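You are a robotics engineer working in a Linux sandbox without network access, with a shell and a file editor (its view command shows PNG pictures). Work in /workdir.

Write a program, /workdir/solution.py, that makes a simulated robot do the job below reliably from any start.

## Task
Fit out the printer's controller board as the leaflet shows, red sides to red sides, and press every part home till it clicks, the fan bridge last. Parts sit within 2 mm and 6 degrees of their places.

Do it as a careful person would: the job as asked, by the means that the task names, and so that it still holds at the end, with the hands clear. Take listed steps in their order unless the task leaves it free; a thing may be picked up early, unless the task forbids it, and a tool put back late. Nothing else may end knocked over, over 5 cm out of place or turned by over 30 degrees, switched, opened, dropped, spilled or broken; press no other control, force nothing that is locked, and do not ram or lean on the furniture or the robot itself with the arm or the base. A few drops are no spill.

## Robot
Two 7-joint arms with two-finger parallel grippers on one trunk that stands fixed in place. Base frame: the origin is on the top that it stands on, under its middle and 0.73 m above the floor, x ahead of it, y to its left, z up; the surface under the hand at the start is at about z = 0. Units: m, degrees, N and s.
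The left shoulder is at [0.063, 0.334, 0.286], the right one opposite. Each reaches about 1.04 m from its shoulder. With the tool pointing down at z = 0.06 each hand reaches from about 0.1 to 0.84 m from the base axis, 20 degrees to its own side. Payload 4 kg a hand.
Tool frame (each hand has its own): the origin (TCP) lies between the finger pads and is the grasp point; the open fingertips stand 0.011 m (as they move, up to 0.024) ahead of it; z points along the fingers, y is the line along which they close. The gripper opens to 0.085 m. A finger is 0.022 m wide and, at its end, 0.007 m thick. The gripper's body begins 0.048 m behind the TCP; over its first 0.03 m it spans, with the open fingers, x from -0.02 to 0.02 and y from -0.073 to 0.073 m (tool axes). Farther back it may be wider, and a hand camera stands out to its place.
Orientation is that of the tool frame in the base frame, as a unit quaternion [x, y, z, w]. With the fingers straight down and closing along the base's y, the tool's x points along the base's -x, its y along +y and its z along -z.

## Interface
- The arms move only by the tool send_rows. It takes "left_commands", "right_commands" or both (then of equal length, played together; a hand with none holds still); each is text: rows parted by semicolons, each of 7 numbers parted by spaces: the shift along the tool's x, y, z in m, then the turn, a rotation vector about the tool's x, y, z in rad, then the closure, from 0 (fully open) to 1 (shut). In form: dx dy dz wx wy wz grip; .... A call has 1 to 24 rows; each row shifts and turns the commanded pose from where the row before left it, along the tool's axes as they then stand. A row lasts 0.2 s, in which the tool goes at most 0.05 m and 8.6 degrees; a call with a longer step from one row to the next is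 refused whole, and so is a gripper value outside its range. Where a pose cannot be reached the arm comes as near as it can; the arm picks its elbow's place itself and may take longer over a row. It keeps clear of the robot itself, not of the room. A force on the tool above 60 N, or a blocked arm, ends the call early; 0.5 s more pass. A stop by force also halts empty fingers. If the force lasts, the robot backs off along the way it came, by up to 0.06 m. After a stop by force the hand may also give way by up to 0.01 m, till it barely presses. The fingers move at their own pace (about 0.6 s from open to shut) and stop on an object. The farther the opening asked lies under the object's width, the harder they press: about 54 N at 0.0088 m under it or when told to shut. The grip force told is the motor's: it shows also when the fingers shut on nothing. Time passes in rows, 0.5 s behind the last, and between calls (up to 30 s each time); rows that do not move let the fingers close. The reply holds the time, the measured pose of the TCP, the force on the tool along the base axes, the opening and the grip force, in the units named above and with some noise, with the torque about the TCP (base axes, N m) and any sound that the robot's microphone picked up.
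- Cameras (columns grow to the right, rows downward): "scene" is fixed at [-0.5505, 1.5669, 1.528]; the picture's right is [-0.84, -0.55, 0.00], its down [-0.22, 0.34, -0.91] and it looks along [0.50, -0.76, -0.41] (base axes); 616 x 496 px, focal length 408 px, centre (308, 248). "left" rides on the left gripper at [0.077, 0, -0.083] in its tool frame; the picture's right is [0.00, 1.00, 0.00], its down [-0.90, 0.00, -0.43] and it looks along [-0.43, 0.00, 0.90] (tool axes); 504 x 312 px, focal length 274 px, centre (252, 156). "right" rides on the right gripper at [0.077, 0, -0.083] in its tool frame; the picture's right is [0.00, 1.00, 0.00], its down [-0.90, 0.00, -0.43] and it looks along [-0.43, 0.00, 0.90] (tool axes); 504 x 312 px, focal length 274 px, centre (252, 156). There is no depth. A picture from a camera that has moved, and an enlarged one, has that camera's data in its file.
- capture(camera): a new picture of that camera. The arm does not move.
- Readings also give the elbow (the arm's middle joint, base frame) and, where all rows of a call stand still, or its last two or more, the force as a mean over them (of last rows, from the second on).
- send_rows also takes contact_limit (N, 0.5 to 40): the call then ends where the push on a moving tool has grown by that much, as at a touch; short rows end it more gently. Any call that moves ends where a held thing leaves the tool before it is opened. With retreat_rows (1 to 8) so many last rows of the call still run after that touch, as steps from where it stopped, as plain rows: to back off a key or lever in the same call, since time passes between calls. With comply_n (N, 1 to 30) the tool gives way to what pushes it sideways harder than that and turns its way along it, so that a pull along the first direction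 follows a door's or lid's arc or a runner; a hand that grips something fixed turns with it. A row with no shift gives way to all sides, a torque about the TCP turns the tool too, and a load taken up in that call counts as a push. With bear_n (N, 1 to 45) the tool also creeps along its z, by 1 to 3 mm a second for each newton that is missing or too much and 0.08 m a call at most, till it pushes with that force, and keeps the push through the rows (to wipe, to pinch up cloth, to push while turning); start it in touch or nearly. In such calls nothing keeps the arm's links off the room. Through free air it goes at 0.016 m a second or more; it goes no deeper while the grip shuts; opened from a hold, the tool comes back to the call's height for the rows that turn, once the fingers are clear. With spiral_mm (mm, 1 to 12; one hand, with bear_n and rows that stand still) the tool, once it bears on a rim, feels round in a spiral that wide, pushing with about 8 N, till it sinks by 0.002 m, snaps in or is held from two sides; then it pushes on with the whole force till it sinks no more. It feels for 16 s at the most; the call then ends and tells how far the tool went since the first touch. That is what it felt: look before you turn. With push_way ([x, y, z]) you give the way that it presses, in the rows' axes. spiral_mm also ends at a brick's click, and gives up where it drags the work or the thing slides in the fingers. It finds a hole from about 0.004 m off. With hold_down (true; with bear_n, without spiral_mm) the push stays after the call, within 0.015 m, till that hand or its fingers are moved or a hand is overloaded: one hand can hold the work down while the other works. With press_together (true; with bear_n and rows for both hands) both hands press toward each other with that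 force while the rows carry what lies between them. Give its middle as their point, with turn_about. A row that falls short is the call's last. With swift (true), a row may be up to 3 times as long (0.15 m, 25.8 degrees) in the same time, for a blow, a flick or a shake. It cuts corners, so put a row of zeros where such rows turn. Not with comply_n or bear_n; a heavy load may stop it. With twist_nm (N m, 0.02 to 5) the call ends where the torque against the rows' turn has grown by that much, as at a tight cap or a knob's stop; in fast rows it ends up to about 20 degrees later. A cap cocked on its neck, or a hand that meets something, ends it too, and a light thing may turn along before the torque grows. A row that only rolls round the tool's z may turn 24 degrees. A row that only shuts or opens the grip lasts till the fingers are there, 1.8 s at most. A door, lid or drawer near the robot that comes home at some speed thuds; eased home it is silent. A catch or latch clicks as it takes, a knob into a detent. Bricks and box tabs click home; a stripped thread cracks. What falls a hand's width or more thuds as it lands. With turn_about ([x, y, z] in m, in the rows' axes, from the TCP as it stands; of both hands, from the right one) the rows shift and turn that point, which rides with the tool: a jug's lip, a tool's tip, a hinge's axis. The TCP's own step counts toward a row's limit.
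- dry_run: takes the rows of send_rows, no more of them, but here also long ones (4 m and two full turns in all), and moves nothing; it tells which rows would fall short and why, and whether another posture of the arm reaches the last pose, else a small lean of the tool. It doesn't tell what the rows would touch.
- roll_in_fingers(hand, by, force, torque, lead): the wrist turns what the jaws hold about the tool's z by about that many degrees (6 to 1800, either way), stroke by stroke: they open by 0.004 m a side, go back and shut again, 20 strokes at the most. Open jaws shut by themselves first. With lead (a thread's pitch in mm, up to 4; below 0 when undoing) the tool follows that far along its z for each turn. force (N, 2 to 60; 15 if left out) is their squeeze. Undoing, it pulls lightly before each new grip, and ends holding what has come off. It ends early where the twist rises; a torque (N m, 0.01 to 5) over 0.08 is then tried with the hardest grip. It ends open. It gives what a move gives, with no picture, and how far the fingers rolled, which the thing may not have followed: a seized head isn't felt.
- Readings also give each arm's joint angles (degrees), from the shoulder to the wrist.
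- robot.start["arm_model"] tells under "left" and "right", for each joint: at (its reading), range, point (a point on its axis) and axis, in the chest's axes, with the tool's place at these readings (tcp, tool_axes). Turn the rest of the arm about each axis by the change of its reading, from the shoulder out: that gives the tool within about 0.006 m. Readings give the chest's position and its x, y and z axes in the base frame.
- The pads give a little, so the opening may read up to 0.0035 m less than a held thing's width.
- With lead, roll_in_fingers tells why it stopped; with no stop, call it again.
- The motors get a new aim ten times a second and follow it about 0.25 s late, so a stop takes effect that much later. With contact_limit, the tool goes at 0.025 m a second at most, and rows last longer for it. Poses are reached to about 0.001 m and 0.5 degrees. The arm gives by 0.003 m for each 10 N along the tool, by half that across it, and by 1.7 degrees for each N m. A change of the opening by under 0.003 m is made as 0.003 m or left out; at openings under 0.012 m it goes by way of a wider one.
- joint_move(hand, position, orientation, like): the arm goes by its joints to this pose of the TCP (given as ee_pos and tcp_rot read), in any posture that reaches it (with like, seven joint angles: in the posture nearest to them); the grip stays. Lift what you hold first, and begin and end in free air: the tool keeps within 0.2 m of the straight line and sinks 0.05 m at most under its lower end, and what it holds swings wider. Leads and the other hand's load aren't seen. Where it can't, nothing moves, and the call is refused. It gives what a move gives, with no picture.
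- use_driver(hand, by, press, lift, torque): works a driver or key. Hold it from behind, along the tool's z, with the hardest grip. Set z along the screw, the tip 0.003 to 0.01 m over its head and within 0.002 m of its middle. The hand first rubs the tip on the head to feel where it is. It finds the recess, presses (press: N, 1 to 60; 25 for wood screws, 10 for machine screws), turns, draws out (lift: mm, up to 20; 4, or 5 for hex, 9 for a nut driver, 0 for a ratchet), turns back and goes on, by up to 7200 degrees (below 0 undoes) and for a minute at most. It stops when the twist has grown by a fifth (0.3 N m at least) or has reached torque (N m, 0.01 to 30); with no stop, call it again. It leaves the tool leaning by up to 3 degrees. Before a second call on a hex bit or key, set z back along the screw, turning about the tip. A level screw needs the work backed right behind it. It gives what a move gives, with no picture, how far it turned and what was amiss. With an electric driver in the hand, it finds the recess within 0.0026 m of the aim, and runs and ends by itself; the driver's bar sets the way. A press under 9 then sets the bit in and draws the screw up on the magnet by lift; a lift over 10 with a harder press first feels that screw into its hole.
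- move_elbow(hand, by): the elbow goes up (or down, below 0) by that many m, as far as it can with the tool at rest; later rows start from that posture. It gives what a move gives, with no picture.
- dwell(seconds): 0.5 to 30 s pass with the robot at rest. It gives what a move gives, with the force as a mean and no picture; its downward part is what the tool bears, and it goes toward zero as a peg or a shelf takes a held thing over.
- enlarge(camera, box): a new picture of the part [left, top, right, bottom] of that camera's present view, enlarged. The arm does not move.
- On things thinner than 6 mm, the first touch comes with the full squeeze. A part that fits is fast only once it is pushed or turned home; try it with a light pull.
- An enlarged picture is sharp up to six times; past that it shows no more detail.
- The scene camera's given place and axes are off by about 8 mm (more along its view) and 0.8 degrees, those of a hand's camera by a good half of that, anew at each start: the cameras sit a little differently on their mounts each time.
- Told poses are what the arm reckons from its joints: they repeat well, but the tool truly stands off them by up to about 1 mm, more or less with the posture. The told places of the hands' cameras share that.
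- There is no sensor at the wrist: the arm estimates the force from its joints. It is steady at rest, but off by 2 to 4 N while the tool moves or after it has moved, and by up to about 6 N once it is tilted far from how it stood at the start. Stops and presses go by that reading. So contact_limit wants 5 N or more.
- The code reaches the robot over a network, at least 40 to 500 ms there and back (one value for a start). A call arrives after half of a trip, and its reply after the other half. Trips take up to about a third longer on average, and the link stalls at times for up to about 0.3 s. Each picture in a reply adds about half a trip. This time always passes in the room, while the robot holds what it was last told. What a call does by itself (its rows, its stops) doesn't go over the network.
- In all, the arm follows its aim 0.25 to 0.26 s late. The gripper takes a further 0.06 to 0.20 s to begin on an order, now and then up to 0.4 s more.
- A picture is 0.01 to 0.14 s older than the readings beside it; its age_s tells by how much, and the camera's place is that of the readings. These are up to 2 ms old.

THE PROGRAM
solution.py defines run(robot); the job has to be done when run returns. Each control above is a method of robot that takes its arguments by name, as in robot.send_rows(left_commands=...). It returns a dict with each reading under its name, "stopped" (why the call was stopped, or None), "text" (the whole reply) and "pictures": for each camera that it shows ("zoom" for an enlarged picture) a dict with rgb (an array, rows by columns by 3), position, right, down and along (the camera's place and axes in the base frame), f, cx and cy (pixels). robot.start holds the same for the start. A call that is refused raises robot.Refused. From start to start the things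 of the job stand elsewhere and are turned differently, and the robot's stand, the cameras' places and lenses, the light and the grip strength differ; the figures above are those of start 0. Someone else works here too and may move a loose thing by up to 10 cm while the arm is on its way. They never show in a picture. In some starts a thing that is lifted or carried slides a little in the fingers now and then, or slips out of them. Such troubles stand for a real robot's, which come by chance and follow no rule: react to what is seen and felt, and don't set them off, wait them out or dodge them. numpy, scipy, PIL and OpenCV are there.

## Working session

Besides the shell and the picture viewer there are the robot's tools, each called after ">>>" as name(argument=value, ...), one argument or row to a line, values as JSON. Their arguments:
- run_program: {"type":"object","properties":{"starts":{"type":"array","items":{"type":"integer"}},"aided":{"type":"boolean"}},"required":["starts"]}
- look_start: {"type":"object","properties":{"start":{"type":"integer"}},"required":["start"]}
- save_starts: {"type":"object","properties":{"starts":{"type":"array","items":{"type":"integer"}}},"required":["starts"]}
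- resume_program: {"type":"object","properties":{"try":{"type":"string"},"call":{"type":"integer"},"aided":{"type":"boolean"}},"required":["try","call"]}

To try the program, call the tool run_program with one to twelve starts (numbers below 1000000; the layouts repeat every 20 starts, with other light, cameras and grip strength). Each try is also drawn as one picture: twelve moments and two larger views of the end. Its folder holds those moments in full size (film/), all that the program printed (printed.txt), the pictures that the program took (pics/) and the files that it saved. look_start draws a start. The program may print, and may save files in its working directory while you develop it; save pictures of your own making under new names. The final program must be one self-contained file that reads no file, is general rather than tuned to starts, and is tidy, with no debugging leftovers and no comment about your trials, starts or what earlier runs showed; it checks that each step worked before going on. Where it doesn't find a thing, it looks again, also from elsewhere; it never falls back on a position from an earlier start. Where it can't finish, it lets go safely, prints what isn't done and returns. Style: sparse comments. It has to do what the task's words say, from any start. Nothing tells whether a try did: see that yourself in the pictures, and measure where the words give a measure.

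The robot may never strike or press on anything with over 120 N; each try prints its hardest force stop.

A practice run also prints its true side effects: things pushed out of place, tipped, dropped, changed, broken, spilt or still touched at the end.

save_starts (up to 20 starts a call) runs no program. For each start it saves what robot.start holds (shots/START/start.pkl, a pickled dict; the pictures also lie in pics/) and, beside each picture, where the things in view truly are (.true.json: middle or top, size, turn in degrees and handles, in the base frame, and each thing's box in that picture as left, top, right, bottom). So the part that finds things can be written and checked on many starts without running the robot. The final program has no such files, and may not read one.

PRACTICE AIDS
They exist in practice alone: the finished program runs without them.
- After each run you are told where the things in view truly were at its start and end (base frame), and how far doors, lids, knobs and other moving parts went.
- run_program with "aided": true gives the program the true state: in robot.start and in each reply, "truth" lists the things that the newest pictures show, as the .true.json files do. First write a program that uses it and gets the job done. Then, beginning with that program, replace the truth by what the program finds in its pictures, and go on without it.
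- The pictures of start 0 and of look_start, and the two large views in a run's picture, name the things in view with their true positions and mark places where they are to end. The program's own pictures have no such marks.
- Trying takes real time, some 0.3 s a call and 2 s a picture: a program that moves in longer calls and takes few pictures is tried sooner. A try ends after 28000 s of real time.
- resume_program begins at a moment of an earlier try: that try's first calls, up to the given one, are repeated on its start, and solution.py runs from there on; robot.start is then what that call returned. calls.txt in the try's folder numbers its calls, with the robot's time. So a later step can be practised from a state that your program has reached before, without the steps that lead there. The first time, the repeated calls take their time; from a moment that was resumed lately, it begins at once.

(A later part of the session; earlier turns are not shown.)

```bash
cd /workdir && grep -c . runs/025_*/log.txt; grep -n "TROUBLE\|BUG" runs/025_*/log.txt | cut -c1-220; cat dev/sm.sh; dev/sm.sh 025_start2 | cut -c1-200 | head -150
```

```text
runs/025_start17/log.txt:489
runs/025_start2/log.txt:621
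runs/025_start3/log.txt:630
runs/025_start5/log.txt:427
runs/025_start6/log.txt:425
runs/025_start17/log.txt:149:[419 776s] TROUBLE the right arm was stopped: stopped (right hand): the held thing left the tool; the commanded pose is now the measured one
runs/025_start17/log.txt:260:[726 1343s] TROUBLE the right arm was stopped: stopped (right hand): the held thing left the tool; the commanded pose is now the measured one
runs/025_start17/log.txt:363:[1001 1843s] TROUBLE the left arm was stopped: stopped (left hand): the held thing left the tool; the commanded pose is now the measured one
runs/025_start2/log.txt:25:[140 255s] TROUBLE the left arm was stopped: stopped (left hand): the held thing left the tool; the commanded pose is now the measured one
runs/025_start2/log.txt:127:[441 785s] TROUBLE the left arm was stopped: stopped (left hand): the held thing left the tool; the commanded pose is now the measured one
runs/025_start2/log.txt:150:[544 958s] TROUBLE the right hand fell short
runs/025_start2/log.txt:157:[569 1010s] TROUBLE the blue driver has moved
runs/025_start2/log.txt:160:[576 1030s] TROUBLE the blue driver is not where it was
runs/025_start2/log.txt:230:[793 1436s] TROUBLE the left arm was stopped: stopped (left hand): the held thing left the tool; the commanded pose is now the measured one
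runs/025_start2/log.txt:248:[890 1599s] TROUBLE something is in the way of the left hand
runs/025_start2/log.txt:255:[914 1648s] TROUBLE something is in the way of the right hand
runs/025_start2/log.txt:261:[947 1710s] TROUBLE something is in the way of the left hand
runs/025_start2/log.txt:268:[985 1790s] TROUBLE something is in the way of the right hand
runs/025_start2/log.txt:275:[1011 1851s] TROUBLE something is in the way of the left hand
runs/025_start2/log.txt:281:[1034 1900s] TROUBLE something is in the way of the right hand
runs/025_start2/log.txt:287:[1060 1964s] TROUBLE something is in the way of the left hand
runs/025_start2/log.txt:293:[1098 2044s] TROUBLE something is in the way of the right hand
runs/025_start2/log.txt:302:[1125 2089s] TROUBLE the right arm was stopped: stopped (right hand): the held thing left the tool; the commanded pose is now the measured one
runs/025_start2/log.txt:572:[1792 3239s] TROUBLE something is in the way of the left hand
runs/025_start2/log.txt:578:[1825 3302s] TROUBLE something is in the way of the left hand
runs/025_start2/log.txt:584:[1863 3379s] TROUBLE something is in the way of the right hand
runs/025_start2/log.txt:590:[1896 3452s] TROUBLE something is in the way of the right hand
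runs/025_start2/log.txt:597:[1921 3511s] TROUBLE something is in the way of the left hand
runs/025_start2/log.txt:603:[1945 3560s] TROUBLE something is in the way of the right hand
runs/025_start2/log.txt:609:[1973 3627s] TROUBLE something is in the way of the left hand
runs/025_start2/log.txt:615:[2011 3708s] TROUBLE something is in the way of the right hand
runs/025_start2/log.txt:618:[2026 3735s] TROUBLE the gold driver cannot be got at
runs/025_start2/log.txt:621:[2041 3790s] TROUBLE the gold driver cannot be got at
runs/025_start3/log.txt:30:[163 358s] TROUBLE the left arm was stopped: stopped (left hand): the held thing left the tool; the commanded pose is now the measured one
runs/025_start3/log.txt:209:[631 1332s] TROUBLE the right arm was stopped: stopped (right hand): the held thing left the tool; the commanded pose is now the measured one
runs/025_start3/log.txt:249:[787 1682s] TROUBLE the left arm was stopped: stopped (left hand): the held thing left the tool; the commanded pose is now the measured one
runs/025_start3/log.txt:337:[1131 2296s] TROUBLE the right hand was stopped: stopped in row 6 (right hand): the held thing left the tool; the commanded pose is now the measured one
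runs/025_start3/log.txt:368:[1257 2562s] TROUBLE the left arm was stopped: stopped (left hand): the held thing left the tool; the commanded pose is now the measured one
runs/025_start3/log.txt:395:[1492 2953s] TROUBLE the blue fuse cannot be got at
runs/025_start3/log.txt:397:[1498 2972s] TROUBLE the blue fuse cannot be got at
runs/025_start3/log.txt:399:[1504 2999s] TROUBLE the blue fuse cannot be got at
runs/025_start3/log.txt:401:[1510 3022s] TROUBLE the blue fuse cannot be got at
runs/025_start3/log.txt:406:[1528 3078s] TROUBLE the relay has moved
runs/025_start3/log.txt:409:[1541 3115s] TROUBLE the relay is not where it was
runs/025_start3/log.txt:536:[1865 3788s] TROUBLE the blue fuse cannot be got at
runs/025_start3/log.txt:538:[1871 3814s] TROUBLE the blue fuse cannot be got at
runs/025_start3/log.txt:540:[1877 3841s] TROUBLE the blue fuse cannot be got at
runs/025_start3/log.txt:542:[1883 3869s] TROUBLE the blue fuse cannot be got at
runs/025_start3/log.txt:544:[1889 3896s] TROUBLE the blue fuse cannot be got at
#!/bin/bash
python3 /workdir/dev/lg.py "$@" | grep -v keyed | sed 's/head pan, tilt: \[[^]]*\]//' | grep -vE "reply (send_rows|joint_move|dwell) \{[^}]*\} *$" | grep -vE "seated|: contact$|touched|179\.|held thing left the tool$" | cut -c1-${W:-190}
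115 #1 survey bridge[75,158,22] plug[384,334,7] relay[165,148,8] red fu[159,11,3] gold d[335,251,8] blue d[397,259,8] blue f[209,194,17] blue d[161,387,13] blue d[231,36,11] stick[284,392,17
124 plan blue driver [0.397 0.259 0.007] 6.1 left 0.0203 0.0293 13.8143 True
220 #5 survey bridge[75,158,22] plug[384,334,7] red fu[159,11,3] stick[284,392,25] gold d[334,251,8] relay[165,149,8] blue f[209,194,16] blue d[160,387,13] blue d[318,38,10] blue d[231,35,8]
227 plan blue driver [0.319 0.037 0.009] 5.2 right 0.0203 0.0293 10.0827 True
304 #14 inspect blue driver 0.8 change [-3.5 0.1 -0.8 0.1 6.8 -0.0]
304 plan blue driver [0.231 0.035 0.011] 6.4 right 0.0203 0.0293 36.9979 True
395 aside blue driver [0.16 0.388 0.012] 4.2422 left 0.0203 0.0293 27.7293
412 lay blue driver left [0.37 0.462 0.009]
424 #25 inspect blue driver 0.8 change [ 2.1 -0.0 4.0 -0.4 -21.0 0.0]
424 plan blue driver [0.37 0.466 0.007] 5.0 left 0.0203 0.0293 12.8522 True
522 #28 survey bridge[76,158,22] plug[384,334,8] red fu[159,11,3] gold d[334,251,8] blue d[69,15,8] blue f[209,194,17] stick[284,391,20] relay[165,148,8]
530 aside blue driver [0.069 0.015 0.007] 4.2805 right 0.0203 0.0293 43.3893
543  reply send_rows {} right hand out of reach, approached as far as the arm can: row 3 (row 3: the arm would meet the robot's body; short by 0.004 m and 0.0 degrees)
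544  reply send_rows {} right hand out of reach, approached as far as the arm can: row 1 (row 1: the arm would meet the robot's body; short by 0.005 m and 0.0 degrees)
544 TROUBLE the right hand fell short
545  reply send_rows {} right hand out of reach, approached as far as the arm can: row 1 (row 1: the arm would meet the robot's body; short by 0.01 m and 0.0 degrees)
548 lay blue driver right [ 0.127 -0.089 0.009]
562 #31 inspect blue driver 0.8 change [-2.1 1.0 3.1 -1.1 22.5 0.5]
562 plan blue driver [ 0.127 -0.086 0.007] 5.0 right 0.0203 0.0293 13.8248 True
568 #32 pick blue driver 0.0 change [ 0.0 0.0 0.2 -0.0 0.0 -0.0 ]
569 TROUBLE the blue driver has moved
576 #33 inspect blue driver 0.0 change [-10.1 -0.5 25.5 136.3 -95.2 53.8]
576 TROUBLE the blue driver is not where it was
660 #34 survey bridge[75,158,22] plug[384,334,7] red fu[159,11,3] gold d[334,251,8] stick[284,392,24] relay[165,148,8] blue f[209,194,16] blue d[212,-95,7]
666 plan blue driver [ 0.212 -0.095 0.007] 5.1 right 0.0203 0.0293 13.2712 True
751 aside gold driver [0.335 0.251 0.007] 2.1874 left 0.0139 0.0229 1.7223
765 lay gold driver left [0.376 0.214 0.008]
777 plan gold driver [0.377 0.213 0.007] 5.0 left 0.0203 0.0293 13.4641 True
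870 #49 survey bridge[75,158,22] plug[384,334,7] red fu[159,11,4] stick[284,391,27] relay[165,148,8] blue f[209,194,17] gold d[60,-26,13]
877 aside gold driver [ 0.06 -0.027 0.011] 3.0555 left 0.0095 0.0185 45.0203
890 TROUBLE something is in the way of the left hand
904 aside gold driver [ 0.06 -0.027 0.011] 3.0596 right 0.0095 0.0185 44.9848
913  reply send_rows {'contact_limit': 6} right hand out of reach, approached as far as the arm can: row 5 (row 5: the arm would meet the robot's body; short by 0.003 m and 0.0 degrees)
914 TROUBLE something is in the way of the right hand
935 aside gold driver [ 0.059 -0.027 0.011] 2.9822 left 0.0095 0.0185 45.0704
947 TROUBLE something is in the way of the left hand
967 aside gold driver [ 0.059 -0.027 0.01 ] 3.1839 right 0.0095 0.0185 45.1681
984  reply send_rows {'contact_limit': 6} right hand out of reach, approached as far as the arm can: row 5 (row 5: the arm would meet the robot's body; short by 0.003 m and 0.0 degrees)
985 TROUBLE something is in the way of the right hand
995 aside gold driver [ 0.06 -0.027 0.011] 9.0507 left 0.0095 0.0185 45.0326
1010  reply send_rows {'contact_limit': 6} left hand out of reach, approached as far as the arm can: row 6 (row 6: the arm would meet the robot's body; short by 0.003 m and 0.0 degrees)
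1011 TROUBLE something is in the way of the left hand
1024 aside gold driver [ 0.06 -0.027 0.011] 9.0491 right 0.0095 0.0185 44.857
1034 TROUBLE something is in the way of the right hand
1046 aside gold driver [ 0.059 -0.027 0.011] 9.1005 left 0.0095 0.0185 45.0423
1060 TROUBLE something is in the way of the left hand
1080 aside gold driver [ 0.059 -0.027 0.011] 9.1837 right 0.0095 0.0185 45.166
1098 TROUBLE something is in the way of the right hand
1109 aside red fuse [0.159 0.011 0.002] 1.5949 right 0.0189 0.0279 3.437
1208 #69 survey bridge[75,158,22] plug[384,334,7] red fu[82,-116,3] relay[165,148,8] stick[284,393,24] blue f[209,194,17] gold d[60,-26,13]
1217 plan red fuse [ 0.083 -0.117 0.003] 8.0 left 0.0182 0.0272 2.3238 True
1315 aside blue fuse [0.209 0.194 0.016] 6.4644 right 0.0182 0.0242 7.6905
1329 #80 held blue fuse 0.6 change [-0.0 -0.3 -0.7 -0.1 1.4 0.3]
1330 lay blue fuse right [0.369 0.12 0.003]
1342 plan blue fuse [0.368 0.12 0.002] 10.2 left 0.0182 0.0272 4.8607 True
1431 aside relay [0.165 0.149 0.008] 0.2159 right 0.022 0.031 0.2534
1445 lay relay right [0.139 0.014 0.008]
1458 #92 inspect relay 0.8 change [ 0.1 -3.8 -0.1 -0.3 -0.9 -0.1]
1458 plan relay [0.14 0.015 0.008] 3.8 left 0.022 0.031 0.3794 True
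1515 #97 held relay 0.8 change [ 2.1 -0.1 -1.6 0.3 0.0 0.1]
1552 no click [-2.143 -0.024 -0.677 -0.06 1.099 0.675]
1591 pushed True [-0.088 -0.041 0.388 -1.866 -2.557 0.218]
1601 plan plug [0.385 0.334 0.007] 3.7 left 0.021 0.03 0.563 True
1697 #110 inspect stick 0.9 change [ 2.8 -0.5 3.6 -0.1 -3.0 -0.3]
1697 plan stick [0.283 0.391 0.027] 1.0 left 0.0074 0.0164 14.8264 False
1782 aside gold driver [ 0.059 -0.027 0.011] 14.9679 left 0.0095 0.0185 45.1774
1792 TROUBLE something is in the way of the left hand
1813 aside gold driver [ 0.059 -0.027 0.011] 14.9838 left 0.0095 0.0185 45.1317
1825 TROUBLE something is in the way of the left hand
1845 aside gold driver [ 0.059 -0.027 0.011] 15.1272 right 0.0095 0.0185 45.0958
1863 TROUBLE something is in the way of the right hand
1878 aside gold driver [ 0.059 -0.027 0.01 ] 15.1886 right 0.0095 0.0185 45.1636
1896 TROUBLE something is in the way of the right hand
1906 aside gold driver [ 0.06 -0.027 0.011] 21.0556 left 0.0095 0.0185 45.0823
1920  reply send_rows {'contact_limit': 6} left hand out of reach, approached as far as the arm can: row 6 (row 6: the arm would meet the robot's body; short by 0.003 m and 0.0 degrees)
1921 TROUBLE something is in the way of the left hand
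1935 aside gold driver [ 0.06 -0.027 0.011] 21.0607 right 0.0095 0.0185 44.999
1945 TROUBLE something is in the way of the right hand
1957 aside gold driver [ 0.059 -0.027 0.011] 21.1098 left 0.0095 0.0185 45.1386
1973 TROUBLE something is in the way of the left hand
1993 aside gold driver [ 0.059 -0.027 0.011] 21.1839 right 0.0095 0.0185 45.1529
2011 TROUBLE something is in the way of the right hand
2026 TROUBLE the gold driver cannot be got at
2041 TROUBLE the gold driver cannot be got at
```

View /workdir/runs/025_start2/film.png

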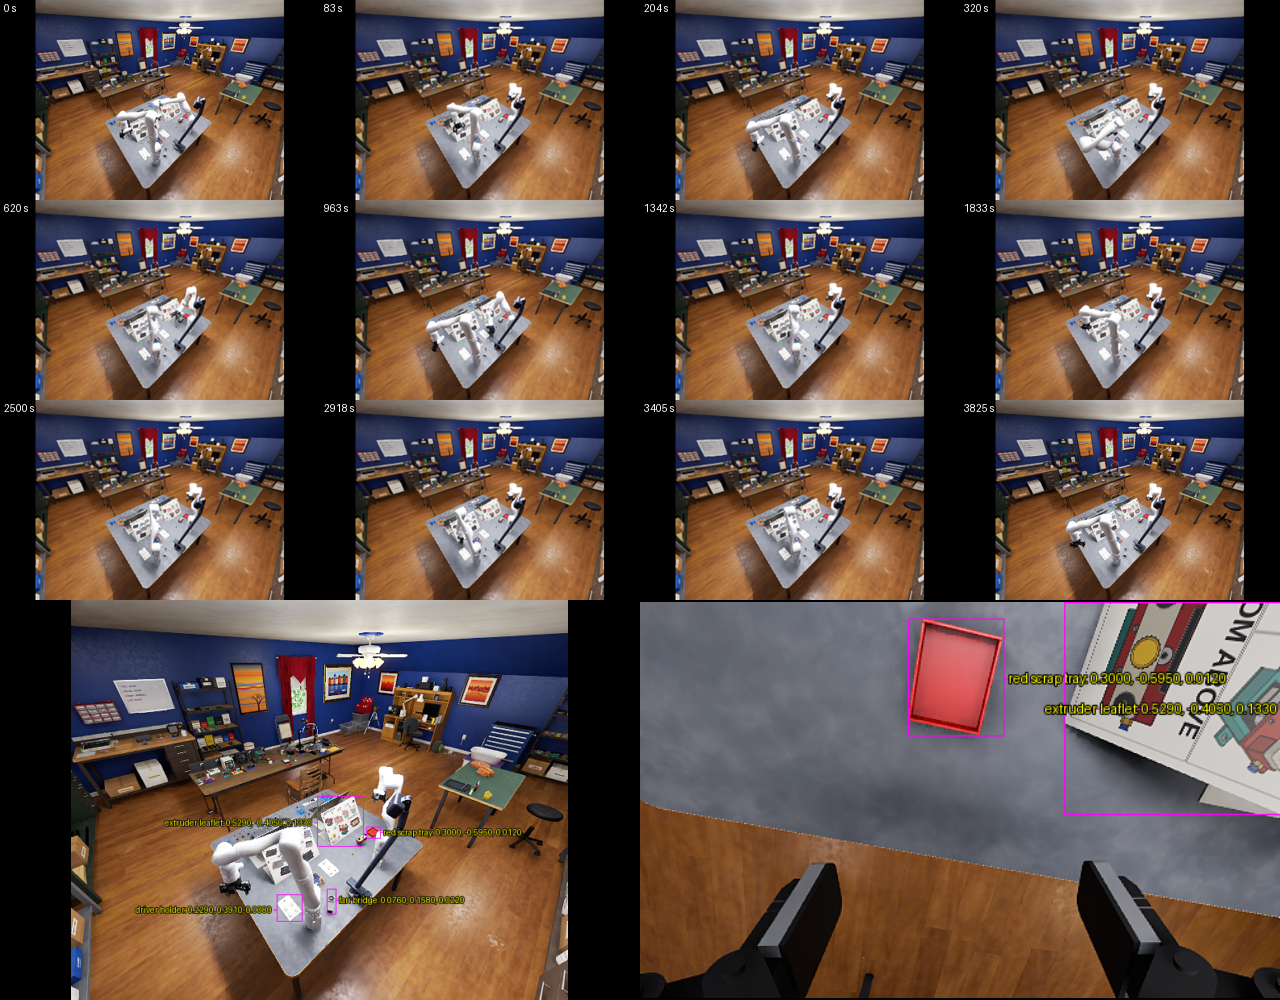

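```bash
cd /workdir && cat dev/c_arm.py dev/h_motion.py
```

```text
# ---------------------------------------------------------------- arm and gripper geometry

HANDS = ("left", "right")
OTHER = {"left": "right", "right": "left"}
SIDE = {"left": 1.0, "right": -1.0}
JOINT_SIGN = {"left": np.array([-1.0, 1, 1, 1, 1, 1, 1]), "right": np.array([1.0, 1, -1, 1, -1, 1, -1])}
LINKS = np.array([[0, 5.4, 128.3], [0, 6.4, 210.4], [0, -6.4, 210.4], [0, -6.4, 208.4], [0, -0.2, 106], [0, 0, 167.4], [0, 0, 142.1]]) * MM
JOINT_MAX = np.radians([175, 126, 175, 145, 175, 117, 175])
JOINT_MIN = np.radians([-175, -126, -175, 2, -175, -117, -175])
JOINT_COST = np.array([1, 1, 0.8, 1, 0.4, 0.4, 0.25])
UPPER_ARM, FOREARM, HAND_LENGTH = 0.4208, 0.3144, 0.3095
FULL_OPENING = 0.0851
DOWN = np.diag([-1.0, 1.0, -1.0])
CAMERA = pose((0.077, 0, -0.083), turn((0, 1, 0), -25.55) @ turn(UP, 90))


def axis_turns(a, k):
    i, j = (k + 1) % 3, (k + 2) % 3
    R = np.zeros(a.shape + (3, 3))
    R[..., i, i] = R[..., j, j] = np.cos(a)
    R[..., j, i], R[..., i, j], R[..., k, k] = np.sin(a), -np.sin(a), 1
    return R


def forward(hand, q):
    """Joint places (the last one is the TCP) and tool axes for rows of joint angles."""
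    q = np.atleast_2d(q) * JOINT_SIGN[hand]
    places, R = [np.tile([0.06, 0.33 * SIDE[hand], 0.1575], (len(q), 1))], np.eye(3)
    for i in range(7):
        R = R @ axis_turns(q[:, i], 1 if i % 2 else 2)
        places.append(places[-1] + R @ (LINKS[i] * [1, SIDE[hand], 1]))
    return np.stack(places, 1), R * [-1, -1, 1]


SWIVEL, SHOULDER_FLIP, WRIST_FLIP = np.array(list(itertools.product(np.radians([0, -15, 15, -30, 30, -50, 50, -70, 70]), (1, -1), (1, -1)))).T


def postures(hand, T):
    """Joint angles for a fixed set of elbow swivels and branches, with each one's room to the joint ends."""
    R, aim = T[:3, :3], np.tile(T[:3, 3], (len(SWIVEL), 1))
    for _ in range(3):
        reach = aim - HAND_LENGTH * R[:, 2] - [0.06, 0.33 * SIDE[hand], 0.2858]
        length = np.clip(np.linalg.norm(reach, axis=1), 0.15, 0.733)[:, None]
        u = unit(reach)
        v = unit(UP - u[:, 2:] * u)
        ahead = (length ** 2 + UPPER_ARM ** 2 - FOREARM ** 2) / (2 * length)
        elbow = ahead * u + np.sqrt(UPPER_ARM ** 2 - ahead ** 2) * (np.cos(SWIVEL)[:, None] * v + np.sin(SWIVEL)[:, None] * np.cross(u, v))
        q1, q2 = np.arctan2(SHOULDER_FLIP * elbow[:, 1], SHOULDER_FLIP * elbow[:, 0]), SHOULDER_FLIP * np.arccos(elbow[:, 2] / UPPER_ARM)
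        M = axis_turns(q1, 2) @ axis_turns(q2, 1)
        fore = unit(np.einsum("nji,nj->ni", M, length * u - elbow))
        q3, q4 = np.arctan2(fore[:, 1], fore[:, 0]), np.arccos(fore[:, 2])
        W = (M @ axis_turns(q3, 2) @ axis_turns(q4, 1)).transpose(0, 2, 1) @ (R * [-1, -1, 1])
        s = WRIST_FLIP
        q = np.stack([q1, q2, q3, q4, np.arctan2(s * W[:, 1, 2], s * W[:, 0, 2]), s * np.arccos(np.clip(W[:, 2, 2], -1, 1)),
                      np.arctan2(s * W[:, 2, 1], -s * W[:, 2, 0])], 1) * JOINT_SIGN[hand]
        miss = T[:3, 3] - forward(hand, q)[0][:, -1]
        aim = aim + miss
    room = np.minimum(q - JOINT_MIN, JOINT_MAX - q)
    room[:, 3] = np.minimum(2 * (JOINT_MAX[3] - q[:, 3]), q[:, 3] - np.radians(12))
    room[:, 5] = np.minimum(room[:, 5], np.abs(q[:, 5]))
    return q, np.where(np.linalg.norm(miss, axis=1) < 0.003, np.degrees(room.min(1)), -1)


def pinned(hand, q, points):
    """Joint angles near the given rows that have the TCP at the given points."""
    for _ in range(6):
        tcp = forward(hand, q)[0][:, -1]
        slopes = np.stack([forward(hand, q + MM * axis)[0][:, -1] - tcp for axis in np.eye(7)], 2) / MM
        step = (np.linalg.pinv(slopes) @ (points - tcp)[..., None])[..., 0]
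        q = np.clip(q + step.clip(-0.3, 0.3), JOINT_MIN + 0.15, JOINT_MAX - 0.1)
    return q


def tip_reach(opening):
    """How far the fingertips stand ahead of the TCP."""
    return np.sqrt(0.0571 ** 2 - (opening / 2 - 0.0049) ** 2) - 0.0325


def hand_balls(opening):
    """Balls (x, y, z, radius) that cover the gripper behind its pads, its camera and the wrist."""
    w, tip = opening / 2, tip_reach(opening)
    knuckle = 0.052 + 0.2 * w
    half = [(0, w + 0.014, tip - 0.036, 0.014), (0, (w + 0.016 + knuckle) / 2, tip / 2 - 0.055, 0.016), (0, knuckle, -0.066, 0.015),
            (0, 0.025, -0.07, 0.028), (0.055, 0.025, -0.165, 0.024)]
    middle = [(0, 0, -0.105, 0.04), (0, 0, -0.14, 0.044), (0.08, 0, -0.098, 0.025), (0.05, 0, -0.11, 0.02)]
    return np.array(half + [(x, -y, z, r) for x, y, z, r in half] + middle)


def finger_shape(opening):
    w, tip = opening / 2 / MM, tip_reach(opening) / MM
    half = [(-11, 11, w, w + 7, tip - 37.5, tip), (-7, 7, w + 7, w + 14, tip - 50, tip - 7), (-19, 19, w + 2, w + 30, -55, tip - 38)]
    boxes = [("any", *b, 0) for b in half] + [("any", x0, x1, -y1, -y0, z0, z1, 0) for x0, x1, y0, y1, z0, z1 in half]
    return Shape(boxes + [("any", -22, 22, -70, 70, -140, -48, 0)])


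def chain(a, b, count, radius):
    t = np.linspace(0, 1, count)[:, None]
    P = np.asarray(a, float)[..., None, :] * (1 - t) + np.asarray(b, float)[..., None, :] * t
    return np.concatenate([P, np.full(P.shape[:-1] + (1,), radius)], -1)


def arm_balls(hand, q, extra):
    """Balls of upper arm (first 7), forearm (next 6), wrist (next 3) and of what rides on the tool, for rows of joint angles."""
    P, R = forward(hand, q)
    held = np.concatenate([P[:, -1:] + extra[:, :3] @ R.transpose(0, 2, 1), np.broadcast_to(extra[:, 3:], (len(P), len(extra), 1))], 2)
    return np.concatenate([chain(P[:, 1], P[:, 3], 7, 0.052), chain(P[:, 3], P[:, 5], 6, 0.048), chain(P[:, 5], P[:, 6], 4, 0.044)[:, 1:], held], 1)


TRUNK = np.r_[chain((0, 0, 0.01), (0, 0, 0.06), 3, 0.046), chain((0.06, 0, 0.105), (-0.07, 0, 0.105), 7, 0.029),
              chain((0, 0, 0.14), (-0.15, 0, 0.77), 24, 0.024), [(-0.11, 0, 0.83, 0.08)]]
COLUMNS = np.concatenate([chain((0.06, y, 0.01), (0.06, y, 0.29), 9, 0.051) for y in (0.33, -0.33)])
PARKED = np.radians([-50, 12, 0, 92, 0, 76, 0])
PARKED_BALLS = {hand: arm_balls(hand, PARKED, hand_balls(FULL_OPENING))[0] for hand in HANDS}


def ball_gap(a, b):
    return (np.linalg.norm(a[..., :, None, :3] - b[..., None, :, :3], axis=-1) - a[..., :, None, 3] - b[..., None, :, 3]).min((-1, -2))


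def view_pose(target, distance, azimuth=0.0, lean=0.0, roll=0.0):
    """Tool pose whose camera looks at a point from above, leaning toward an azimuth."""
    tilt = turn(turn(UP, azimuth) @ [0, 1, 0], lean)
    return pose(np.asarray(target) + distance * tilt[:, 2], tilt @ turn(UP, roll) @ np.array([[0.0, 1, 0], [1, 0, 0], [0, 0, -1]])) @ inv(CAMERA)

# ---------------------------------------------------------------- moving the arms

class Trouble(Exception):
    """A step did not work out; the caller looks again and retries."""


class Declined(Trouble):
    """The robot refused a call."""


def rows_between(start, goal, closure, step):
    d = inv(start) @ goal
    spin = untwist(d)[3:]
    n = int(max(1, np.ceil(np.linalg.norm(d[:3, 3]) / step), np.ceil(np.degrees(np.linalg.norm(spin)) / 8)))
    return [[*Rotation.from_rotvec(-spin * i / n).apply(d[:3, 3] / n), *spin / n, closure] for i in range(n)]


class Arms:
    """Both arms, their cameras, and the things that they have to keep clear of."""

    def __init__(self, robot):
        self.robot, self.reply = robot, robot.start
        self.closure = {h: 0.0 for h in HANDS}
        self.mount = {h: np.eye(4) for h in HANDS}
        self.gain = {h: white_balance(robot.start["pictures"][h]["rgb"]) for h in HANDS}
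        self.held = {h: None for h in HANDS}
        self.trail = {h: [] for h in HANDS}
        self.things = []
        self.clicks = 0
        self.random = np.random.default_rng(0)

    def call(self, control, **arguments):
        try:
            self.reply = {**self.reply, **getattr(self.robot, control)(**arguments)}
        except self.robot.Refused as refusal:
            raise Declined(str(refusal)) from None
        self.clicks += sum(line.count("snap") + line.count("click") for line in self.reply["text"].splitlines() if line.startswith("heard"))
        for hand in HANDS:
            if self.held[hand]:
                part, grasp = self.held[hand]
                part.pose = self.tool(hand) @ inv(grasp.local)
        return self.reply

    def tool(self, hand):
        return pose(self.reply[hand + "_ee_pos"], Rotation.from_quat(self.reply[hand + "_tcp_rot"]).as_matrix())

    def joints(self, hand):
        return np.radians(self.reply[hand + "_joint angles"])

    def opening(self, hand):
        return self.reply[hand + "_opening"]

    def force(self, hand):
        return np.array(self.reply[hand + "_wrist_force"])

    def holds(self, hand, width):
        return max(width - 4 * MM, 1.5 * MM) < self.opening(hand) < width + 1.5 * MM and self.reply[hand + "_gripper_force"] > 5

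    def send(self, hand, rows, **options):
        for i in range(0, len(rows), 24):
            text = "; ".join(" ".join(f"{v:.6f}" for v in row) for row in rows[i:i + 24])
            if self.call("send_rows", **{hand + "_commands": text}, **options)["stopped"]:
                break
        return self.reply["stopped"]

    def still(self, hand, count):
        return [[0, 0, 0, 0, 0, 0, self.closure[hand]]] * count

    def shift(self, hand, by):
        """Shift the commanded pose along the base axes."""
        return self.send(hand, [[*by @ self.tool(hand)[:3, :3], 0, 0, 0, self.closure[hand]]] + self.still(hand, 2))

    def line(self, hand, goal, step=0.02, **options):
        """Straight move; gives the reason if it was stopped."""
        return self.send(hand, rows_between(self.tool(hand), goal, self.closure[hand], step) + self.still(hand, 2), **options)

    def move(self, hand, goal, step=0.02, exact=False, **options):
        """Straight move that has to arrive."""
        for _ in range(4 if exact else 2):
            if self.line(hand, goal, step, **options):
                raise Trouble(f"the {hand} hand was stopped: {self.reply['stopped']}")
            if gap(self.tool(hand), goal) < (0.2 if exact else 2.5) * MM and angle(self.tool(hand), goal) < (0.25 if exact else 3):
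                break
        if gap(self.tool(hand), goal) > 4 * MM:
            raise Trouble(f"the {hand} hand fell short")

    def set_opening(self, hand, width):
        self.closure[hand] = float(np.clip(1 - width / FULL_OPENING, 0, 1))
        self.send(hand, self.still(hand, 3))

    def gear(self, hand, opening=None, held=None):
        """Balls round a hand, its fingertips and its load."""
        opening = self.opening(hand) if opening is None else opening
        balls = np.r_[hand_balls(opening), [(0, s * (opening / 2 + 0.004), tip_reach(opening) - 0.012, 0.014) for s in (-1, 1)]]
        if held or self.held[hand]:
            part, grasp = held or self.held[hand]
            half = np.ptp(part.shape.corners, axis=0) / 2
            along = np.array([max(half[0] - 0.015, 0), 0, 0])
            ends = apply(inv(grasp.local), [part.shape.middle - along, part.shape.middle + along])
            balls = np.r_[balls, chain(*ends, 5 if along[0] else 1, np.linalg.norm(half - along))]
        return balls

    def balls(self, hand):
        return arm_balls(hand, self.joints(hand), self.gear(hand))[0]

    def standing(self, *but):
        but = [*but, *(held[0] for held in self.held.values() if held)]
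        return [t for t in self.things if t not in but]

    def clearance(self, hand, q, gear, things, other=True):
        """For rows of joint angles, the room to the table, the things and the robot, with the other arm as it stands or parked."""
        balls = arm_balls(hand, q, gear)
        centres, radii = balls[:, 4:, :3].reshape(-1, 3), balls[:, 4:, 3].ravel()
        free = centres[:, 2] - radii
        for thing in things:
            local = apply(inv(thing.pose), centres)
            near = np.linalg.norm(local - thing.shape.middle, axis=1) - radii < thing.shape.radius + 0.04
            if near.any() and thing.name != "robot":
                free[near] = np.minimum(free[near], thing.shape.distance(local[near]) - radii[near])
        return np.min([free.reshape(len(balls), -1).min(1), ball_gap(balls, np.r_[TRUNK, COLUMNS[COLUMNS[:, 1] * SIDE[hand] < 0]]),
                       ball_gap(balls[:, 11:], COLUMNS), ball_gap(balls[:, 14:], balls[:, :5]),
                       ball_gap(balls, self.balls(OTHER[hand]) if other else PARKED_BALLS[OTHER[hand]]) - 0.01], 0)

    def choices(self, hand, goal, then=None, gear=None, other=True, but=None):
        """Good postures at a goal, the cheapest first; 'then' is a pose near by and an opening to which the hand goes on."""
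        q, room = postures(hand, goal)
        index, things = np.flatnonzero(room > 5), self.standing(but)
        if len(index) and then:
            following, more = postures(hand, then[0])
            room = np.where(np.abs(following - q).max(1) < 1.0, np.minimum(room, more), -1)
            index = np.flatnonzero(room > 5)
            if len(index):
                index = index[self.clearance(hand, following[index], hand_balls(then[1]), things, False) > 0.003]
        if len(index):
            index = index[self.clearance(hand, q[index], self.gear(hand) if gear is None else gear, things, other) > 0.008]
        cost = np.abs(q - self.joints(hand)) @ JOINT_COST + 2.5 * np.abs(SWIVEL) + 15 / np.maximum(room, 1)
        return [(cost[i], q[i]) for i in sorted(index, key=lambda i: cost[i])]

    def path_clear(self, hand, a, b, slack=0.17):
        t = np.linspace(0, 1, 3 + int(np.abs(b - a) @ JOINT_COST / 0.05))
        q = a + (b - a) * t[:, None]
        tcp = forward(hand, q)[0][:, -1]
        along = np.clip((tcp - tcp[0]) @ unit(tcp[-1] - tcp[0]), 0, np.linalg.norm(tcp[-1] - tcp[0]))
        stray = np.linalg.norm(tcp - tcp[0] - along[:, None] * unit(tcp[-1] - tcp[0]), axis=1).max()
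        if stray > slack or tcp[:, 2].min() < min(tcp[0, 2], tcp[-1, 2]) - 0.04:
            return False
        gear, gain = self.gear(hand), 0.03 * np.abs(b - a) @ JOINT_COST * t
        height = (arm_balls(hand, q, gear)[:, 4:] @ [0, 0, 1, -1]).min(1)
        return all((room >= np.minimum(wanted, np.minimum(room[0] + gain, room[-1] + gain[::-1]) - 0.003)).all()
                   for room, wanted in ((height, 0.055), (self.clearance(hand, q, gear, self.standing()), 0.02)))

    def plain_route(self, hand, goal):
        """Joint waypoints to a posture, or None; a load is kept low and near the straight line, where a fall does the least harm."""
        start, slack = self.joints(hand), 0.04 if self.held[hand] else 0.17
        if self.path_clear(hand, start, goal, slack):
            return [goal]
        a, b = forward(hand, np.array([start, goal]))[0][:, -1]
        t = np.linspace(0, 1, 3 + int(np.abs(goal - start) @ JOINT_COST / 1.2))[1:-1, None]
        for level in (0.11, 0.135, 0.16, 0.2):
            line = np.maximum(a + (b - a) * t, (0.14, -1, level))
            way = pinned(hand, start + (goal - start) * t, line)
            on_line = np.abs(forward(hand, way)[0][:, -1] - line).max() < 0.03
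            if on_line and self.clearance(hand, way, self.gear(hand), self.standing()).min() > 0.022:
                if all(self.path_clear(hand, *leg, slack) for leg in zip([start, *way], [*way, goal])):
                    return [*way, goal]
        return None

    def roundabout_route(self, hand, goal):
        start = self.joints(hand)
        if self.path_clear(hand, start, goal):
            return [goal]
        outward, inward = [], []
        for trial in range(80):
            share = self.random.choice([0, 1, self.random.uniform(0.1, 0.9)], p=[0.15, 0.15, 0.7])
            via = start + (goal - start) * share + self.random.normal(0, 0.05 + 0.007 * trial, 7)
            via[1] -= np.sign(via[1]) * self.random.uniform(0, 0.4)
            via = np.clip(via, JOINT_MIN + 0.15, JOINT_MAX - 0.1)
            if self.clearance(hand, via, self.gear(hand), self.standing())[0] < 0.03:
                continue
            first, second = self.path_clear(hand, start, via), self.path_clear(hand, via, goal)
            if first and second:
                return [via, goal]
            for a, b in [(via, v) for v in inward[-3:] if first] + [(v, via) for v in outward[-3:] if second]:
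                if self.path_clear(hand, a, b):
                    return [a, b, goal]
            outward += [via] * first
            inward += [via] * second
        return None

    def swing(self, hand, q, goal=None, splits=4):
        """One joint move; where the robot declines it, its halves."""
        places, R = forward(hand, q)
        T = pose(places[0, -1], R[0]) if goal is None else goal
        try:
            self.call("joint_move", hand=hand, position=T[:3, 3].tolist(), like=np.degrees(q).tolist(),
                      orientation=Rotation.from_matrix(T[:3, :3]).as_quat().tolist())
        except Declined:
            debug("refused", hand, splits, np.degrees(self.joints(hand)), np.degrees(q), T[:3, 3])
            return splits > 0 and self.swing(hand, (self.joints(hand) + q) / 2, None, splits - 1) and self.swing(hand, q, goal, splits - 1)
        if self.reply["stopped"]:
            raise Trouble(f"the {hand} arm was stopped: {self.reply['stopped']}")
        return True

    def reach(self, hand, options):
        """Go to the first of the options (posture, pose, ...) to which there is a way, a plain one if any; gives that option."""
        for router, some in ((self.plain_route, options[:12]), (self.roundabout_route, options[:4])):
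            for option in some:
                start, way = self.joints(hand), router(hand, option[0])
                if way and all(self.swing(hand, via) for via in way[:-1]) and self.swing(hand, *option[:2]):
                    self.trail[hand] += [start, *way[:-1]]
                    return option
        return None

    def travel(self, hand, goal, postures):
        """Go to a pose through free air in one of the given postures, the other arm having made way."""
        self.park(OTHER[hand])
        if not self.reach(hand, [(q, goal) for _, q in postures]):
            raise Trouble(f"no way for the {hand} arm")

    def withdraw(self, hand):
        """Try to take an arm out to its own side, if need be by the way that it came."""
        parked, trail = np.r_[PARKED[:6], self.joints(hand)[6].clip(-2.8, 2.8)], self.trail[hand]
        while np.abs(self.joints(hand) - parked)[:6].max() > 0.15 and not self.reach(hand, [(parked, None)]):
            if not trail or not self.path_clear(hand, self.joints(hand), trail[-1]) or not self.swing(hand, trail.pop()):
                return False
        trail.clear()
        return True

    def park(self, hand):
        for _ in range(2):
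            if self.withdraw(hand) or (not self.held[OTHER[hand]] and self.withdraw(OTHER[hand]) and self.withdraw(hand)):
                return
            self.line(hand, shifted(self.tool(hand), 0.05 * UP), contact_limit=10)
        raise Trouble(f"the {hand} arm cannot make way")
```

```bash
cd /workdir && cat dev/i_grasp.py dev/d_things.py; cat dev/vv.sh; dev/vv.sh 025_start2 870 990 | cut -c1-230 | head -70
```

```text
# ---------------------------------------------------------------- choosing grasps

# Room at each finger on the way in, margin to other things, and the cost of making do with them.
CARE = [(4.5 * MM, 3 * MM, 0.0), (3 * MM, 1.5 * MM, 0.8), (1.8 * MM, 0.7 * MM, 2.5)]
PAD = 11 * MM
FINGER = np.array([(x, y, z) for x in np.linspace(-11, 11, 9) for y, z in ((0, 0), (3.5, 0), (7, 0), (7, -8), (7, -18))]
                  + [(x, y, z) for x in (-11, 11) for y in (0, 7) for z in np.arange(-35, 0, 2.5)]
                  + [(x, y, z) for x in (-7, 0, 7) for y, z in ((10, -7), (12.5, -12), (14.5, -19), (18, -26))]) * MM


class Grasp:
    """The tool's pose in the part's frame, the width held there, and the opening on the way in."""

    def __init__(self, local, width, opening, cost=0.0):
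        self.local, self.width, self.opening, self.cost = local, width, opening, cost

    @property
    def level(self):
        """The highest level of the part that the fingertips come to."""
        return apply(self.local, (0, 0, tip_reach(self.width)))[2] + PAD * abs(self.local[2, 0])

    def both_ways(self):
        return [self, Grasp(self.local @ HALF_TURN, self.width, self.opening, self.cost)]


class Ground:
    """Heights of the things round a point, widened by each margin."""
    CELL, HALF = 0.7 * MM, 0.075

    def __init__(self, things, point, part=None):
        count = int(2 * self.HALF / self.CELL)
        self.corner, eye = point[:2] - self.HALF, np.r_[point[:2], 10.0]
        cells = np.indices((count, count)).reshape(2, -1).T * self.CELL + self.corner
        rays, reach = np.c_[cells, np.zeros(len(cells))] - eye, np.ones(len(cells))
        for shape, T in nearby([t for t in things if t.shape is not MAST], point, 1.5 * self.HALF):
            reach = np.minimum(reach, shape.cast(apply(inv(T), eye), rays @ T[:3, :3]).min(0))
        height = np.float32(10 * (1 - reach)).reshape(count, count)
        disks = [cv2.getStructuringElement(cv2.MORPH_ELLIPSE, (2 * round(m / self.CELL) + 1,) * 2) for _, m, _ in CARE]
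        self.heights = np.array([cv2.dilate(height, disk) for disk in disks] + [cv2.erode(height, disks[1])])
        if part:
            hovering = self.headroom(apply(part.pose, part.shape.corners), -1)
            self.heights += hovering if abs(hovering) < 1.5 * MM else 0

    def headroom(self, points, level):
        i, j = np.moveaxis(np.clip((points[..., :2] - self.corner) / self.CELL + 0.5, 0, self.heights.shape[1] - 1).astype(int), -1, 0)
        return (points[..., 2] - self.heights[level][i, j]).min(-1)

    def fit(self, R, tips, widths):
        """For each place of the fingertips, the cost of the most careful level at which they fit, and that level's room."""
        cost, room = np.full(len(tips), np.inf), np.zeros(len(tips))
        for level, (side, _, price) in enumerate(CARE):
            finger = np.r_[FINGER + [0, side, 0], FINGER[FINGER[:, 1] == 0] + [0, min(side, 2 * MM), 0]]
            free = np.min([self.headroom((tips + s * widths[:, None] / 2 * R[:, 1])[:, None] + finger * [1, s, 1] @ R.T, level) for s in (-1, 1)], 0)
            here = np.where(free > 0.1 * MM, price + 0.3 * ramp(free, 2 * MM, 0), np.inf)
            cost, room = np.minimum(cost, here), np.where(here < cost, side, room)
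        return cost, room


def tool_axes(axis, degrees):
    y = np.eye(3)[axis]
    z = turn(y, degrees) @ np.roll(y, 1)
    return np.array([np.cross(y, z), y, z]).T


@functools.cache
def pinches(shape, axis, degrees):
    """Ways to pinch a shape along one of its axes from one side: middles of the fingertips, widths, costs."""
    R, cell = tool_axes(axis, degrees), max(0.6 * MM, shape.radius / 70)
    ranges = [[0.0] if k == axis else np.arange(shape.lo[:, k].min() + cell / 2, shape.hi[:, k].max(), cell) for k in range(3)]
    cells = np.stack(np.meshgrid(*ranges), -1).reshape(-1, 3)
    covered = ((cells[:, None] >= shape.lo) & (cells[:, None] <= shape.hi) | (np.arange(3) == axis)).all(2)
    flat, covered = cells[covered.any(1)] @ R, covered[covered.any(1)]
    sturdy = np.where((shape.hi - shape.lo).min(1) > 0.9 * MM, 1, 0.35)
    u, d = (a.reshape(-1, 1) for a in np.meshgrid(shape.middle @ R[:, 0] + np.arange(-16, 17) * MM, flat[:, 2].min() + np.arange(2.5, 25, 0.5) * MM))
    surely, maybe = ((np.abs(flat[:, 0] - u) < PAD + m) & (flat[:, 2] < d + m) for m in (-0.5 * MM, 0.9 * MM))
    faces, areas, middles, depths = [], [], [], []
    for extent in (shape.hi[:, axis], -shape.lo[:, axis]):
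        outer = np.where(covered, extent, -1)
        faces.append(np.where(maybe, outer.max(1), -1).max(1))
        touch = (surely & (outer.max(1) > faces[-1][:, None] - 0.6 * MM)) * sturdy[outer.argmax(1)]
        areas.append(touch.sum(1) * (cell / MM) ** 2 + 1e-6)
        depths.append(d[:, 0] - np.where(touch > 0, flat[:, 2], 1).min(1))
        middles.append(touch @ flat[:, [0, 2]] / (touch.sum(1)[:, None] + 1e-6))
    tips, width, area = np.c_[u, (faces[0] - faces[1]) / 2, d] @ R.T, faces[0] + faces[1], np.minimum(*areas)
    cost = 40 / area + 0.03 * np.abs(middles[0][:, 0] - u[:, 0]) / MM + 0.3 * np.linalg.norm(middles[0] - middles[1], axis=1) / MM
    cost += 5 * ramp(np.minimum(*depths), 3.6 * MM, 2 * MM)
    good = (area > 2.5) & (width < 0.06) & (width > 3 * MM)
    return tips[good], width[good], cost[good]


def lean(R):
    return np.degrees(np.arccos(np.clip(-R[2, 2], -1, 1)))


def grasps(part, places, most_lean=50, above=-np.inf, below=np.inf):
    """For each side, the best grasp between two levels of the part that fits at all the places (pose, ground); the cheapest first."""
    found = []
    for axis, degrees in itertools.product(range(2 if np.isfinite([above, below]).any() else 3), range(0, 360, 15)):
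        R = tool_axes(axis, degrees)
        leans = [lean(T[:3, :3] @ R) for T, _ in places]
        if sum(leans) > most_lean * len(places) ** 0.5 or max(leans) > most_lean or (below < np.inf and R[2, 2] < -0.01):
            continue
        tips, width, cost = pinches(part.shape, axis, degrees)
        keep = (tips[:, 2] - PAD * abs(R[2, 0]) > above) & (tips[:, 2] + PAD * abs(R[2, 0]) < below)
        tips, width, cost, room = tips[keep], width[keep], cost[keep] + sum((a / 30) ** 2 for a in leans), []
        if not len(tips):
            continue
        for T, ground in places:
            price, side = ground.fit(T[:3, :3] @ R, apply(T, tips), width)
            cost, room = cost + price, room + [side]
        i = cost.argmin()
        if cost[i] < np.inf:
            found.append(Grasp(pose(tips[i] - tip_reach(width[i]) * R[:, 2], R), width[i], width[i] + 2 * min(side[i] for side in room), cost[i]))
    return sorted(found, key=lambda g: g.cost)


def backed(T, distance):
    return T @ pose((0, 0, -distance))


def hands_apart(a, b):
    """Room between two grippers that hold the same part."""
    balls = [hand_balls(g.opening) for g in (a, b)]
    return ball_gap(*(np.c_[apply(g.local, B[:, :3]), B[:, 3]] for g, B in zip((a, b), balls)))

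# ---------------------------------------------------------------- the things of the job (mm; red sides at -x, feet at z = 0)

def block(colour, x, y, half_x, half_y, z0, z1, chamfer=0.0):
    return colour, x - half_x, x + half_x, y - half_y, y + half_y, z0, z1, chamfer


def driver_shape(sink, card):
    boxes = [block(card, 0, 0, 7.55, 10.15, 8.5, 10.15), block(sink, 0, 1, 4.75, 6.95, 10.15, 12.1), block("grey", 0, -8.2, 1.2, 1.2, 10.15, 11)]
    boxes += [block(sink, x, 1, 0.5, 6.95, 12.1, 22) for x in (-4.25, -1.42, 1.42, 4.25)]
    for x, colour in ((-6.35, "red"), (6.35, "black")):
        boxes += [block(colour, x, 0, 1.2, 10.15, *z) for z in ((6, 8.5), (10.15, 10.2))]
        boxes += [block("pin", x, (k - 3.5) * 2.54, 0.32, 0.32, 0, 6) for k in range(8)]
    return Shape(boxes, 0.9, blank=("grey",))


def fuse_shape(colour):
    blades = [block("metal", x, 0, 2.62, 0.4, 0, 6.55) for x in (-4.6, 4.6)]
    return Shape([block(colour, 0, 0, 9.1, 2.1, 6.55, 16.6, 0.26), block(colour, 0, 0, 9.45, 2.55, 16.6, 19, 0.4)] + blades, 0.7)


def board_shape():
    top = 11.6
    boxes = [block("navy", 0, 0, 79, 52, 0, top), block("black", 14, -8, 6.9, 6.9, top, 12.85),
             block("black", -20, -28, 12.5, 9.5, top, 21.95, 0.35), block("red", -34.5, -28, 2, 9.5, top, 21.95, 0.35),
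             block("green", 18, -34, 12.4, 6, top, 23.3, 0.35), block("white", 56, -28, 6.4, 3.5, top, 21.5, 0.35)]
    boxes += [block("black", -58, y, 11.4, 4.45, top, 21.25, 0.35) for y in (-14, -36)]
    for s in (-1, 1):
        boxes += [block("orange", 81.5 * s, 0, 1.5, 56, 0, 14.6, 0.9), block("orange", 0, 54.5 * s, 83, 1.5, 0, 14.6, 0.9),
                  block("orange", 91 * s, 0, 8, 9, 0, 4, 0.6), block("any", 92 * s, 0, 3.5, 3.5, 4, 6.5), block("any", 68 * s, 26, 3, 3, top, 23.6)]
    for x in (-42, -14, 14, 42):
        boxes += [block(colour, x + dx, 26, 2.2, 11.4, top, 20.7, 0.2) for dx, colour in ((-6.35, "red"), (6.35, "black"))]
        boxes += [block("white", x, 46, 6.6, 3.1, top, 17.6)]
    return Shape(boxes, 1.8)


TERMINALS = (-7.5, -2.5, 2.5, 7.5)
SHAPES = {
    "blue driver": driver_shape("blue", "purple"),
    "gold driver": driver_shape("gold", "green"),
    "red fuse": fuse_shape("red"),
    "blue fuse": fuse_shape("blue"),
    "relay": Shape([block("grey", 1.5, 0, 9.5, 7.95, 8, 30, 0.75), block("red", -9.5, 0, 1.5, 7.95, 8, 30, 0.75), block("gold", -6.5, 0, 0.4, 3.15, 0, 8)]
                   + [block("gold", 5, y, 2.45, 0.4, 0, 8) for y in (-4.25, 4.25)], 0.9),
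    "plug": Shape([block("green", 0, 0, 10.5, 7.05, 8.4, 21.4, 0.65), block("green", 0, 0, 10.05, 3.48, 0, 8.4)]
                  + [block("grey", x, 0, 1.5, 7.1, 13.9, 16.9) for x in TERMINALS] + [block("black", x, 0, 1.6, 1.6, 21.35, 21.45) for x in TERMINALS],
                  0.8, blank=("grey",), rings=[(x, 7.2 * s, 15.4, 1.72, 0, s, 0) for x in TERMINALS for s in (-1, 1)]),
    "stick": Shape([block("gold", 0, 0, 7.95, 3.72, 6.7, 36.9, 1.6), block("metal", 0, 0, 4.2, 1.3, 0, 6.7)], 0.9),
    "bridge": Shape([block("grey", 0, 0, 20, 20, 33, 43), block("grey", 0, 0, 74.5, 21, 30, 33)] + [block("black", x, 0, 6.4, 16.6, 0, 30) for x in (-68, 68)],
                    1.5, rings=[(0, 0, 43.05, 18.3, 0, 0, 1)]),
}
BOARD = board_shape()
HOLDERS = [
    Shape([block("white", 0, 0, 46, 75, 0, 5), block("white", 0, 55, 6.8, 3.8, 5, 16)]
          + [block("white", x, y, 9.3, 12, 5, 16) for x in (-24, 24) for y in (-48, 4)], 2.5),
    Shape([block("white", 0, 0, 46, 75, 0, 5), block("white", 0, 51, 12.9, 6.4, 5, 16), block("white", 0, -4, 12.4, 9.4, 5, 16)]
          + [block("white", x, -51, 10.8, 4.2, 5, 16) for x in (-26, 26)], 2.5),
]
LEAFLET = Shape([("any", 0, 150, -210, 210, 0, 282, 0)])
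WALL = Shape([("any", 0, 150, -2400, 0, 0, 282, 0)])
NEIGHBOURS = Shape([block("any", 250, -430, 13, 13, 0, 25), block("any", 277, -595, 48, 78, 0, 105), block("any", 300, -770, 52, 55, 0, 35)])
FEET = Shape([block("any", x, y, r * np.cos(a), r * np.sin(a), 0, top) for a in np.radians([20, 37, 53, 70])
              for x, y, r, top in ((60, -330, 48, 290), (60, 330, 48, 290), (0, 0, 47, 80))])
MAST = Shape([block("any", -5, 0, 90, 28, 80, 135)])

# What goes where on the board, in the leaflet's order: name, place of the part's foot, height of the socket's rim.
Task = collections.namedtuple("Task", "name place rim")
SEATS = [*(Task("blue driver", (x, 26, 13.9), 20.7) for x in (-42, -14, 14)), Task("gold driver", (42, 26, 13.9), 20.7),
         Task("red fuse", (-58, -14, 14.6), 21.25), Task("blue fuse", (-58, -36, 14.6), 21.25), Task("relay", (-20, -28, 14), 21.95),
         Task("plug", (18, -34, 14.7), 23.3), Task("stick", (56, -28, 14), 21.5), Task("bridge", (0, 26, 11.6), 23.6)]
KEYED = ("blue driver", "gold driver", "relay")
# The fingers that put a part in keep above this level of it, those that hand it over keep below.
WAIST = {"blue driver": 12, "gold driver": 12, "red fuse": 13.7, "blue fuse": 13.7, "relay": 18, "plug": 13, "stick": 21, "bridge": 33.5}
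HALF_TURN = pose(R=turn(UP, 180))


class Thing:
    def __init__(self, name, shape, T):
        self.name, self.shape, self.pose = name, shape, T
        self.loose = name in SHAPES
        self.views = []

    @property
    def middle(self):
        return apply(self.pose, self.shape.middle)
#!/bin/bash
python3 /workdir/dev/lg.py "$@" -v | grep -vE "keyed|  press" | sed 's/head pan, tilt: \[[^]]*\]//' | grep -vE "reply (send_rows|joint_move|dwell) \{[^}]*\} *$" | cut -c1-${W:-200}
870 spot [0.381 0.331 0.013] green 3.98 [1. 0.99 1. 1. ] plug 0.8942 221.0015
870 spot [0.161 0.009 0.005] red 3.29 [0.98 0.98 0.8 0.96] red fuse 0.8594 125.9053
870 spot [0.285 0.393 0.021] gold 3.05 [0.92 0.88 0.9 ] stick 0.9271 95.2623
870 spot [0.211 0.193 0.013] blue 1.8 [0.01 0.02 0.97 0.98] blue fuse 0.8136 90.8613
870 spot [0.155 0.149 0.013] red 1.26 [0.46 0.49 0.47 0.47] relay 0.664 157.389
870 spot [ 0.063 -0.025 0.013] gold 0.9 [0.16 0.7 0.14 0.43] gold driver 0.7713 44.5711
870 spot [0.227 0.157 0.021] blue 0.46 [0. 0.05 0.59 0.71] blue fuse 0.4882 23.729
870 spot [0.235 0.259 0.005] red 0.15 [0.07 0.32 0.09 0.08] red fuse 0.4838 8.5189
870 spot [0.271 0.259 0.005] red 0.12 [0.12 0.41 0.05 0.08] red fuse 0.3169 13.7043
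870 #49 survey bridge[75,158,22] plug[384,334,7] red fu[159,11,4] stick[284,391,27] relay[165,148,8] blue f[209,194,17] gold d[60,-26,13]
877 #50 inspect gold driver 0.8 change [-0.5 -0. -1.4 0.1 0.0 -0.0]
877 aside gold driver [ 0.06 -0.027 0.011] 3.0555 left 0.0095 0.0185 45.0203
884 #51 pick gold driver 0.8 change [-0.6 -0.0 -0.0 0.1 -0.0 -0.0 ]
889 touched left False 0.0 5.2927
890 TROUBLE something is in the way of the left hand
904 #52 inspect gold driver 0.8 change [ 0.7 0.0 -0.0 -0.2 0.0 0.0]
904 aside gold driver [ 0.06 -0.027 0.011] 3.0596 right 0.0095 0.0185 44.9848
908 #53 pick gold driver 0.8 change [-0.2 0.0 -0.2 0.1 -0.0 -0.0]
913  reply send_rows {'contact_limit': 6} right hand out of reach, approached as far as the arm can: row 5 (row 5: the arm would meet the robot's body; short by 0.003 m and 0.0 degrees)
913 touched right False 0.0 5.6725
914 TROUBLE something is in the way of the right hand
935 #54 inspect gold driver 0.7 change [-0.1 0.3 -0.4 -0.0 0.1 0.1]
935 aside gold driver [ 0.059 -0.027 0.011] 2.9822 left 0.0095 0.0185 45.0704
941 #55 pick gold driver 0.8 change [-0.5 0.0 0.2 0.0 0.1 0.1]
946 touched left False 0.0 2.5014
947 TROUBLE something is in the way of the left hand
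967 #56 inspect gold driver 0.7 change [ 0.8 0.1 -0.3 0.0 -0.0 0.0]
967 aside gold driver [ 0.059 -0.027 0.01 ] 3.1839 right 0.0095 0.0185 45.1681
979 #57 pick gold driver 0.8 change [-0.2 -0.5 0.0 -0.0 -0.0 -0.0]
984  reply send_rows {'contact_limit': 6} right hand out of reach, approached as far as the arm can: row 5 (row 5: the arm would meet the robot's body; short by 0.003 m and 0.0 degrees)
984 touched right False 0.0 6.2626
985 TROUBLE something is in the way of the right hand
```

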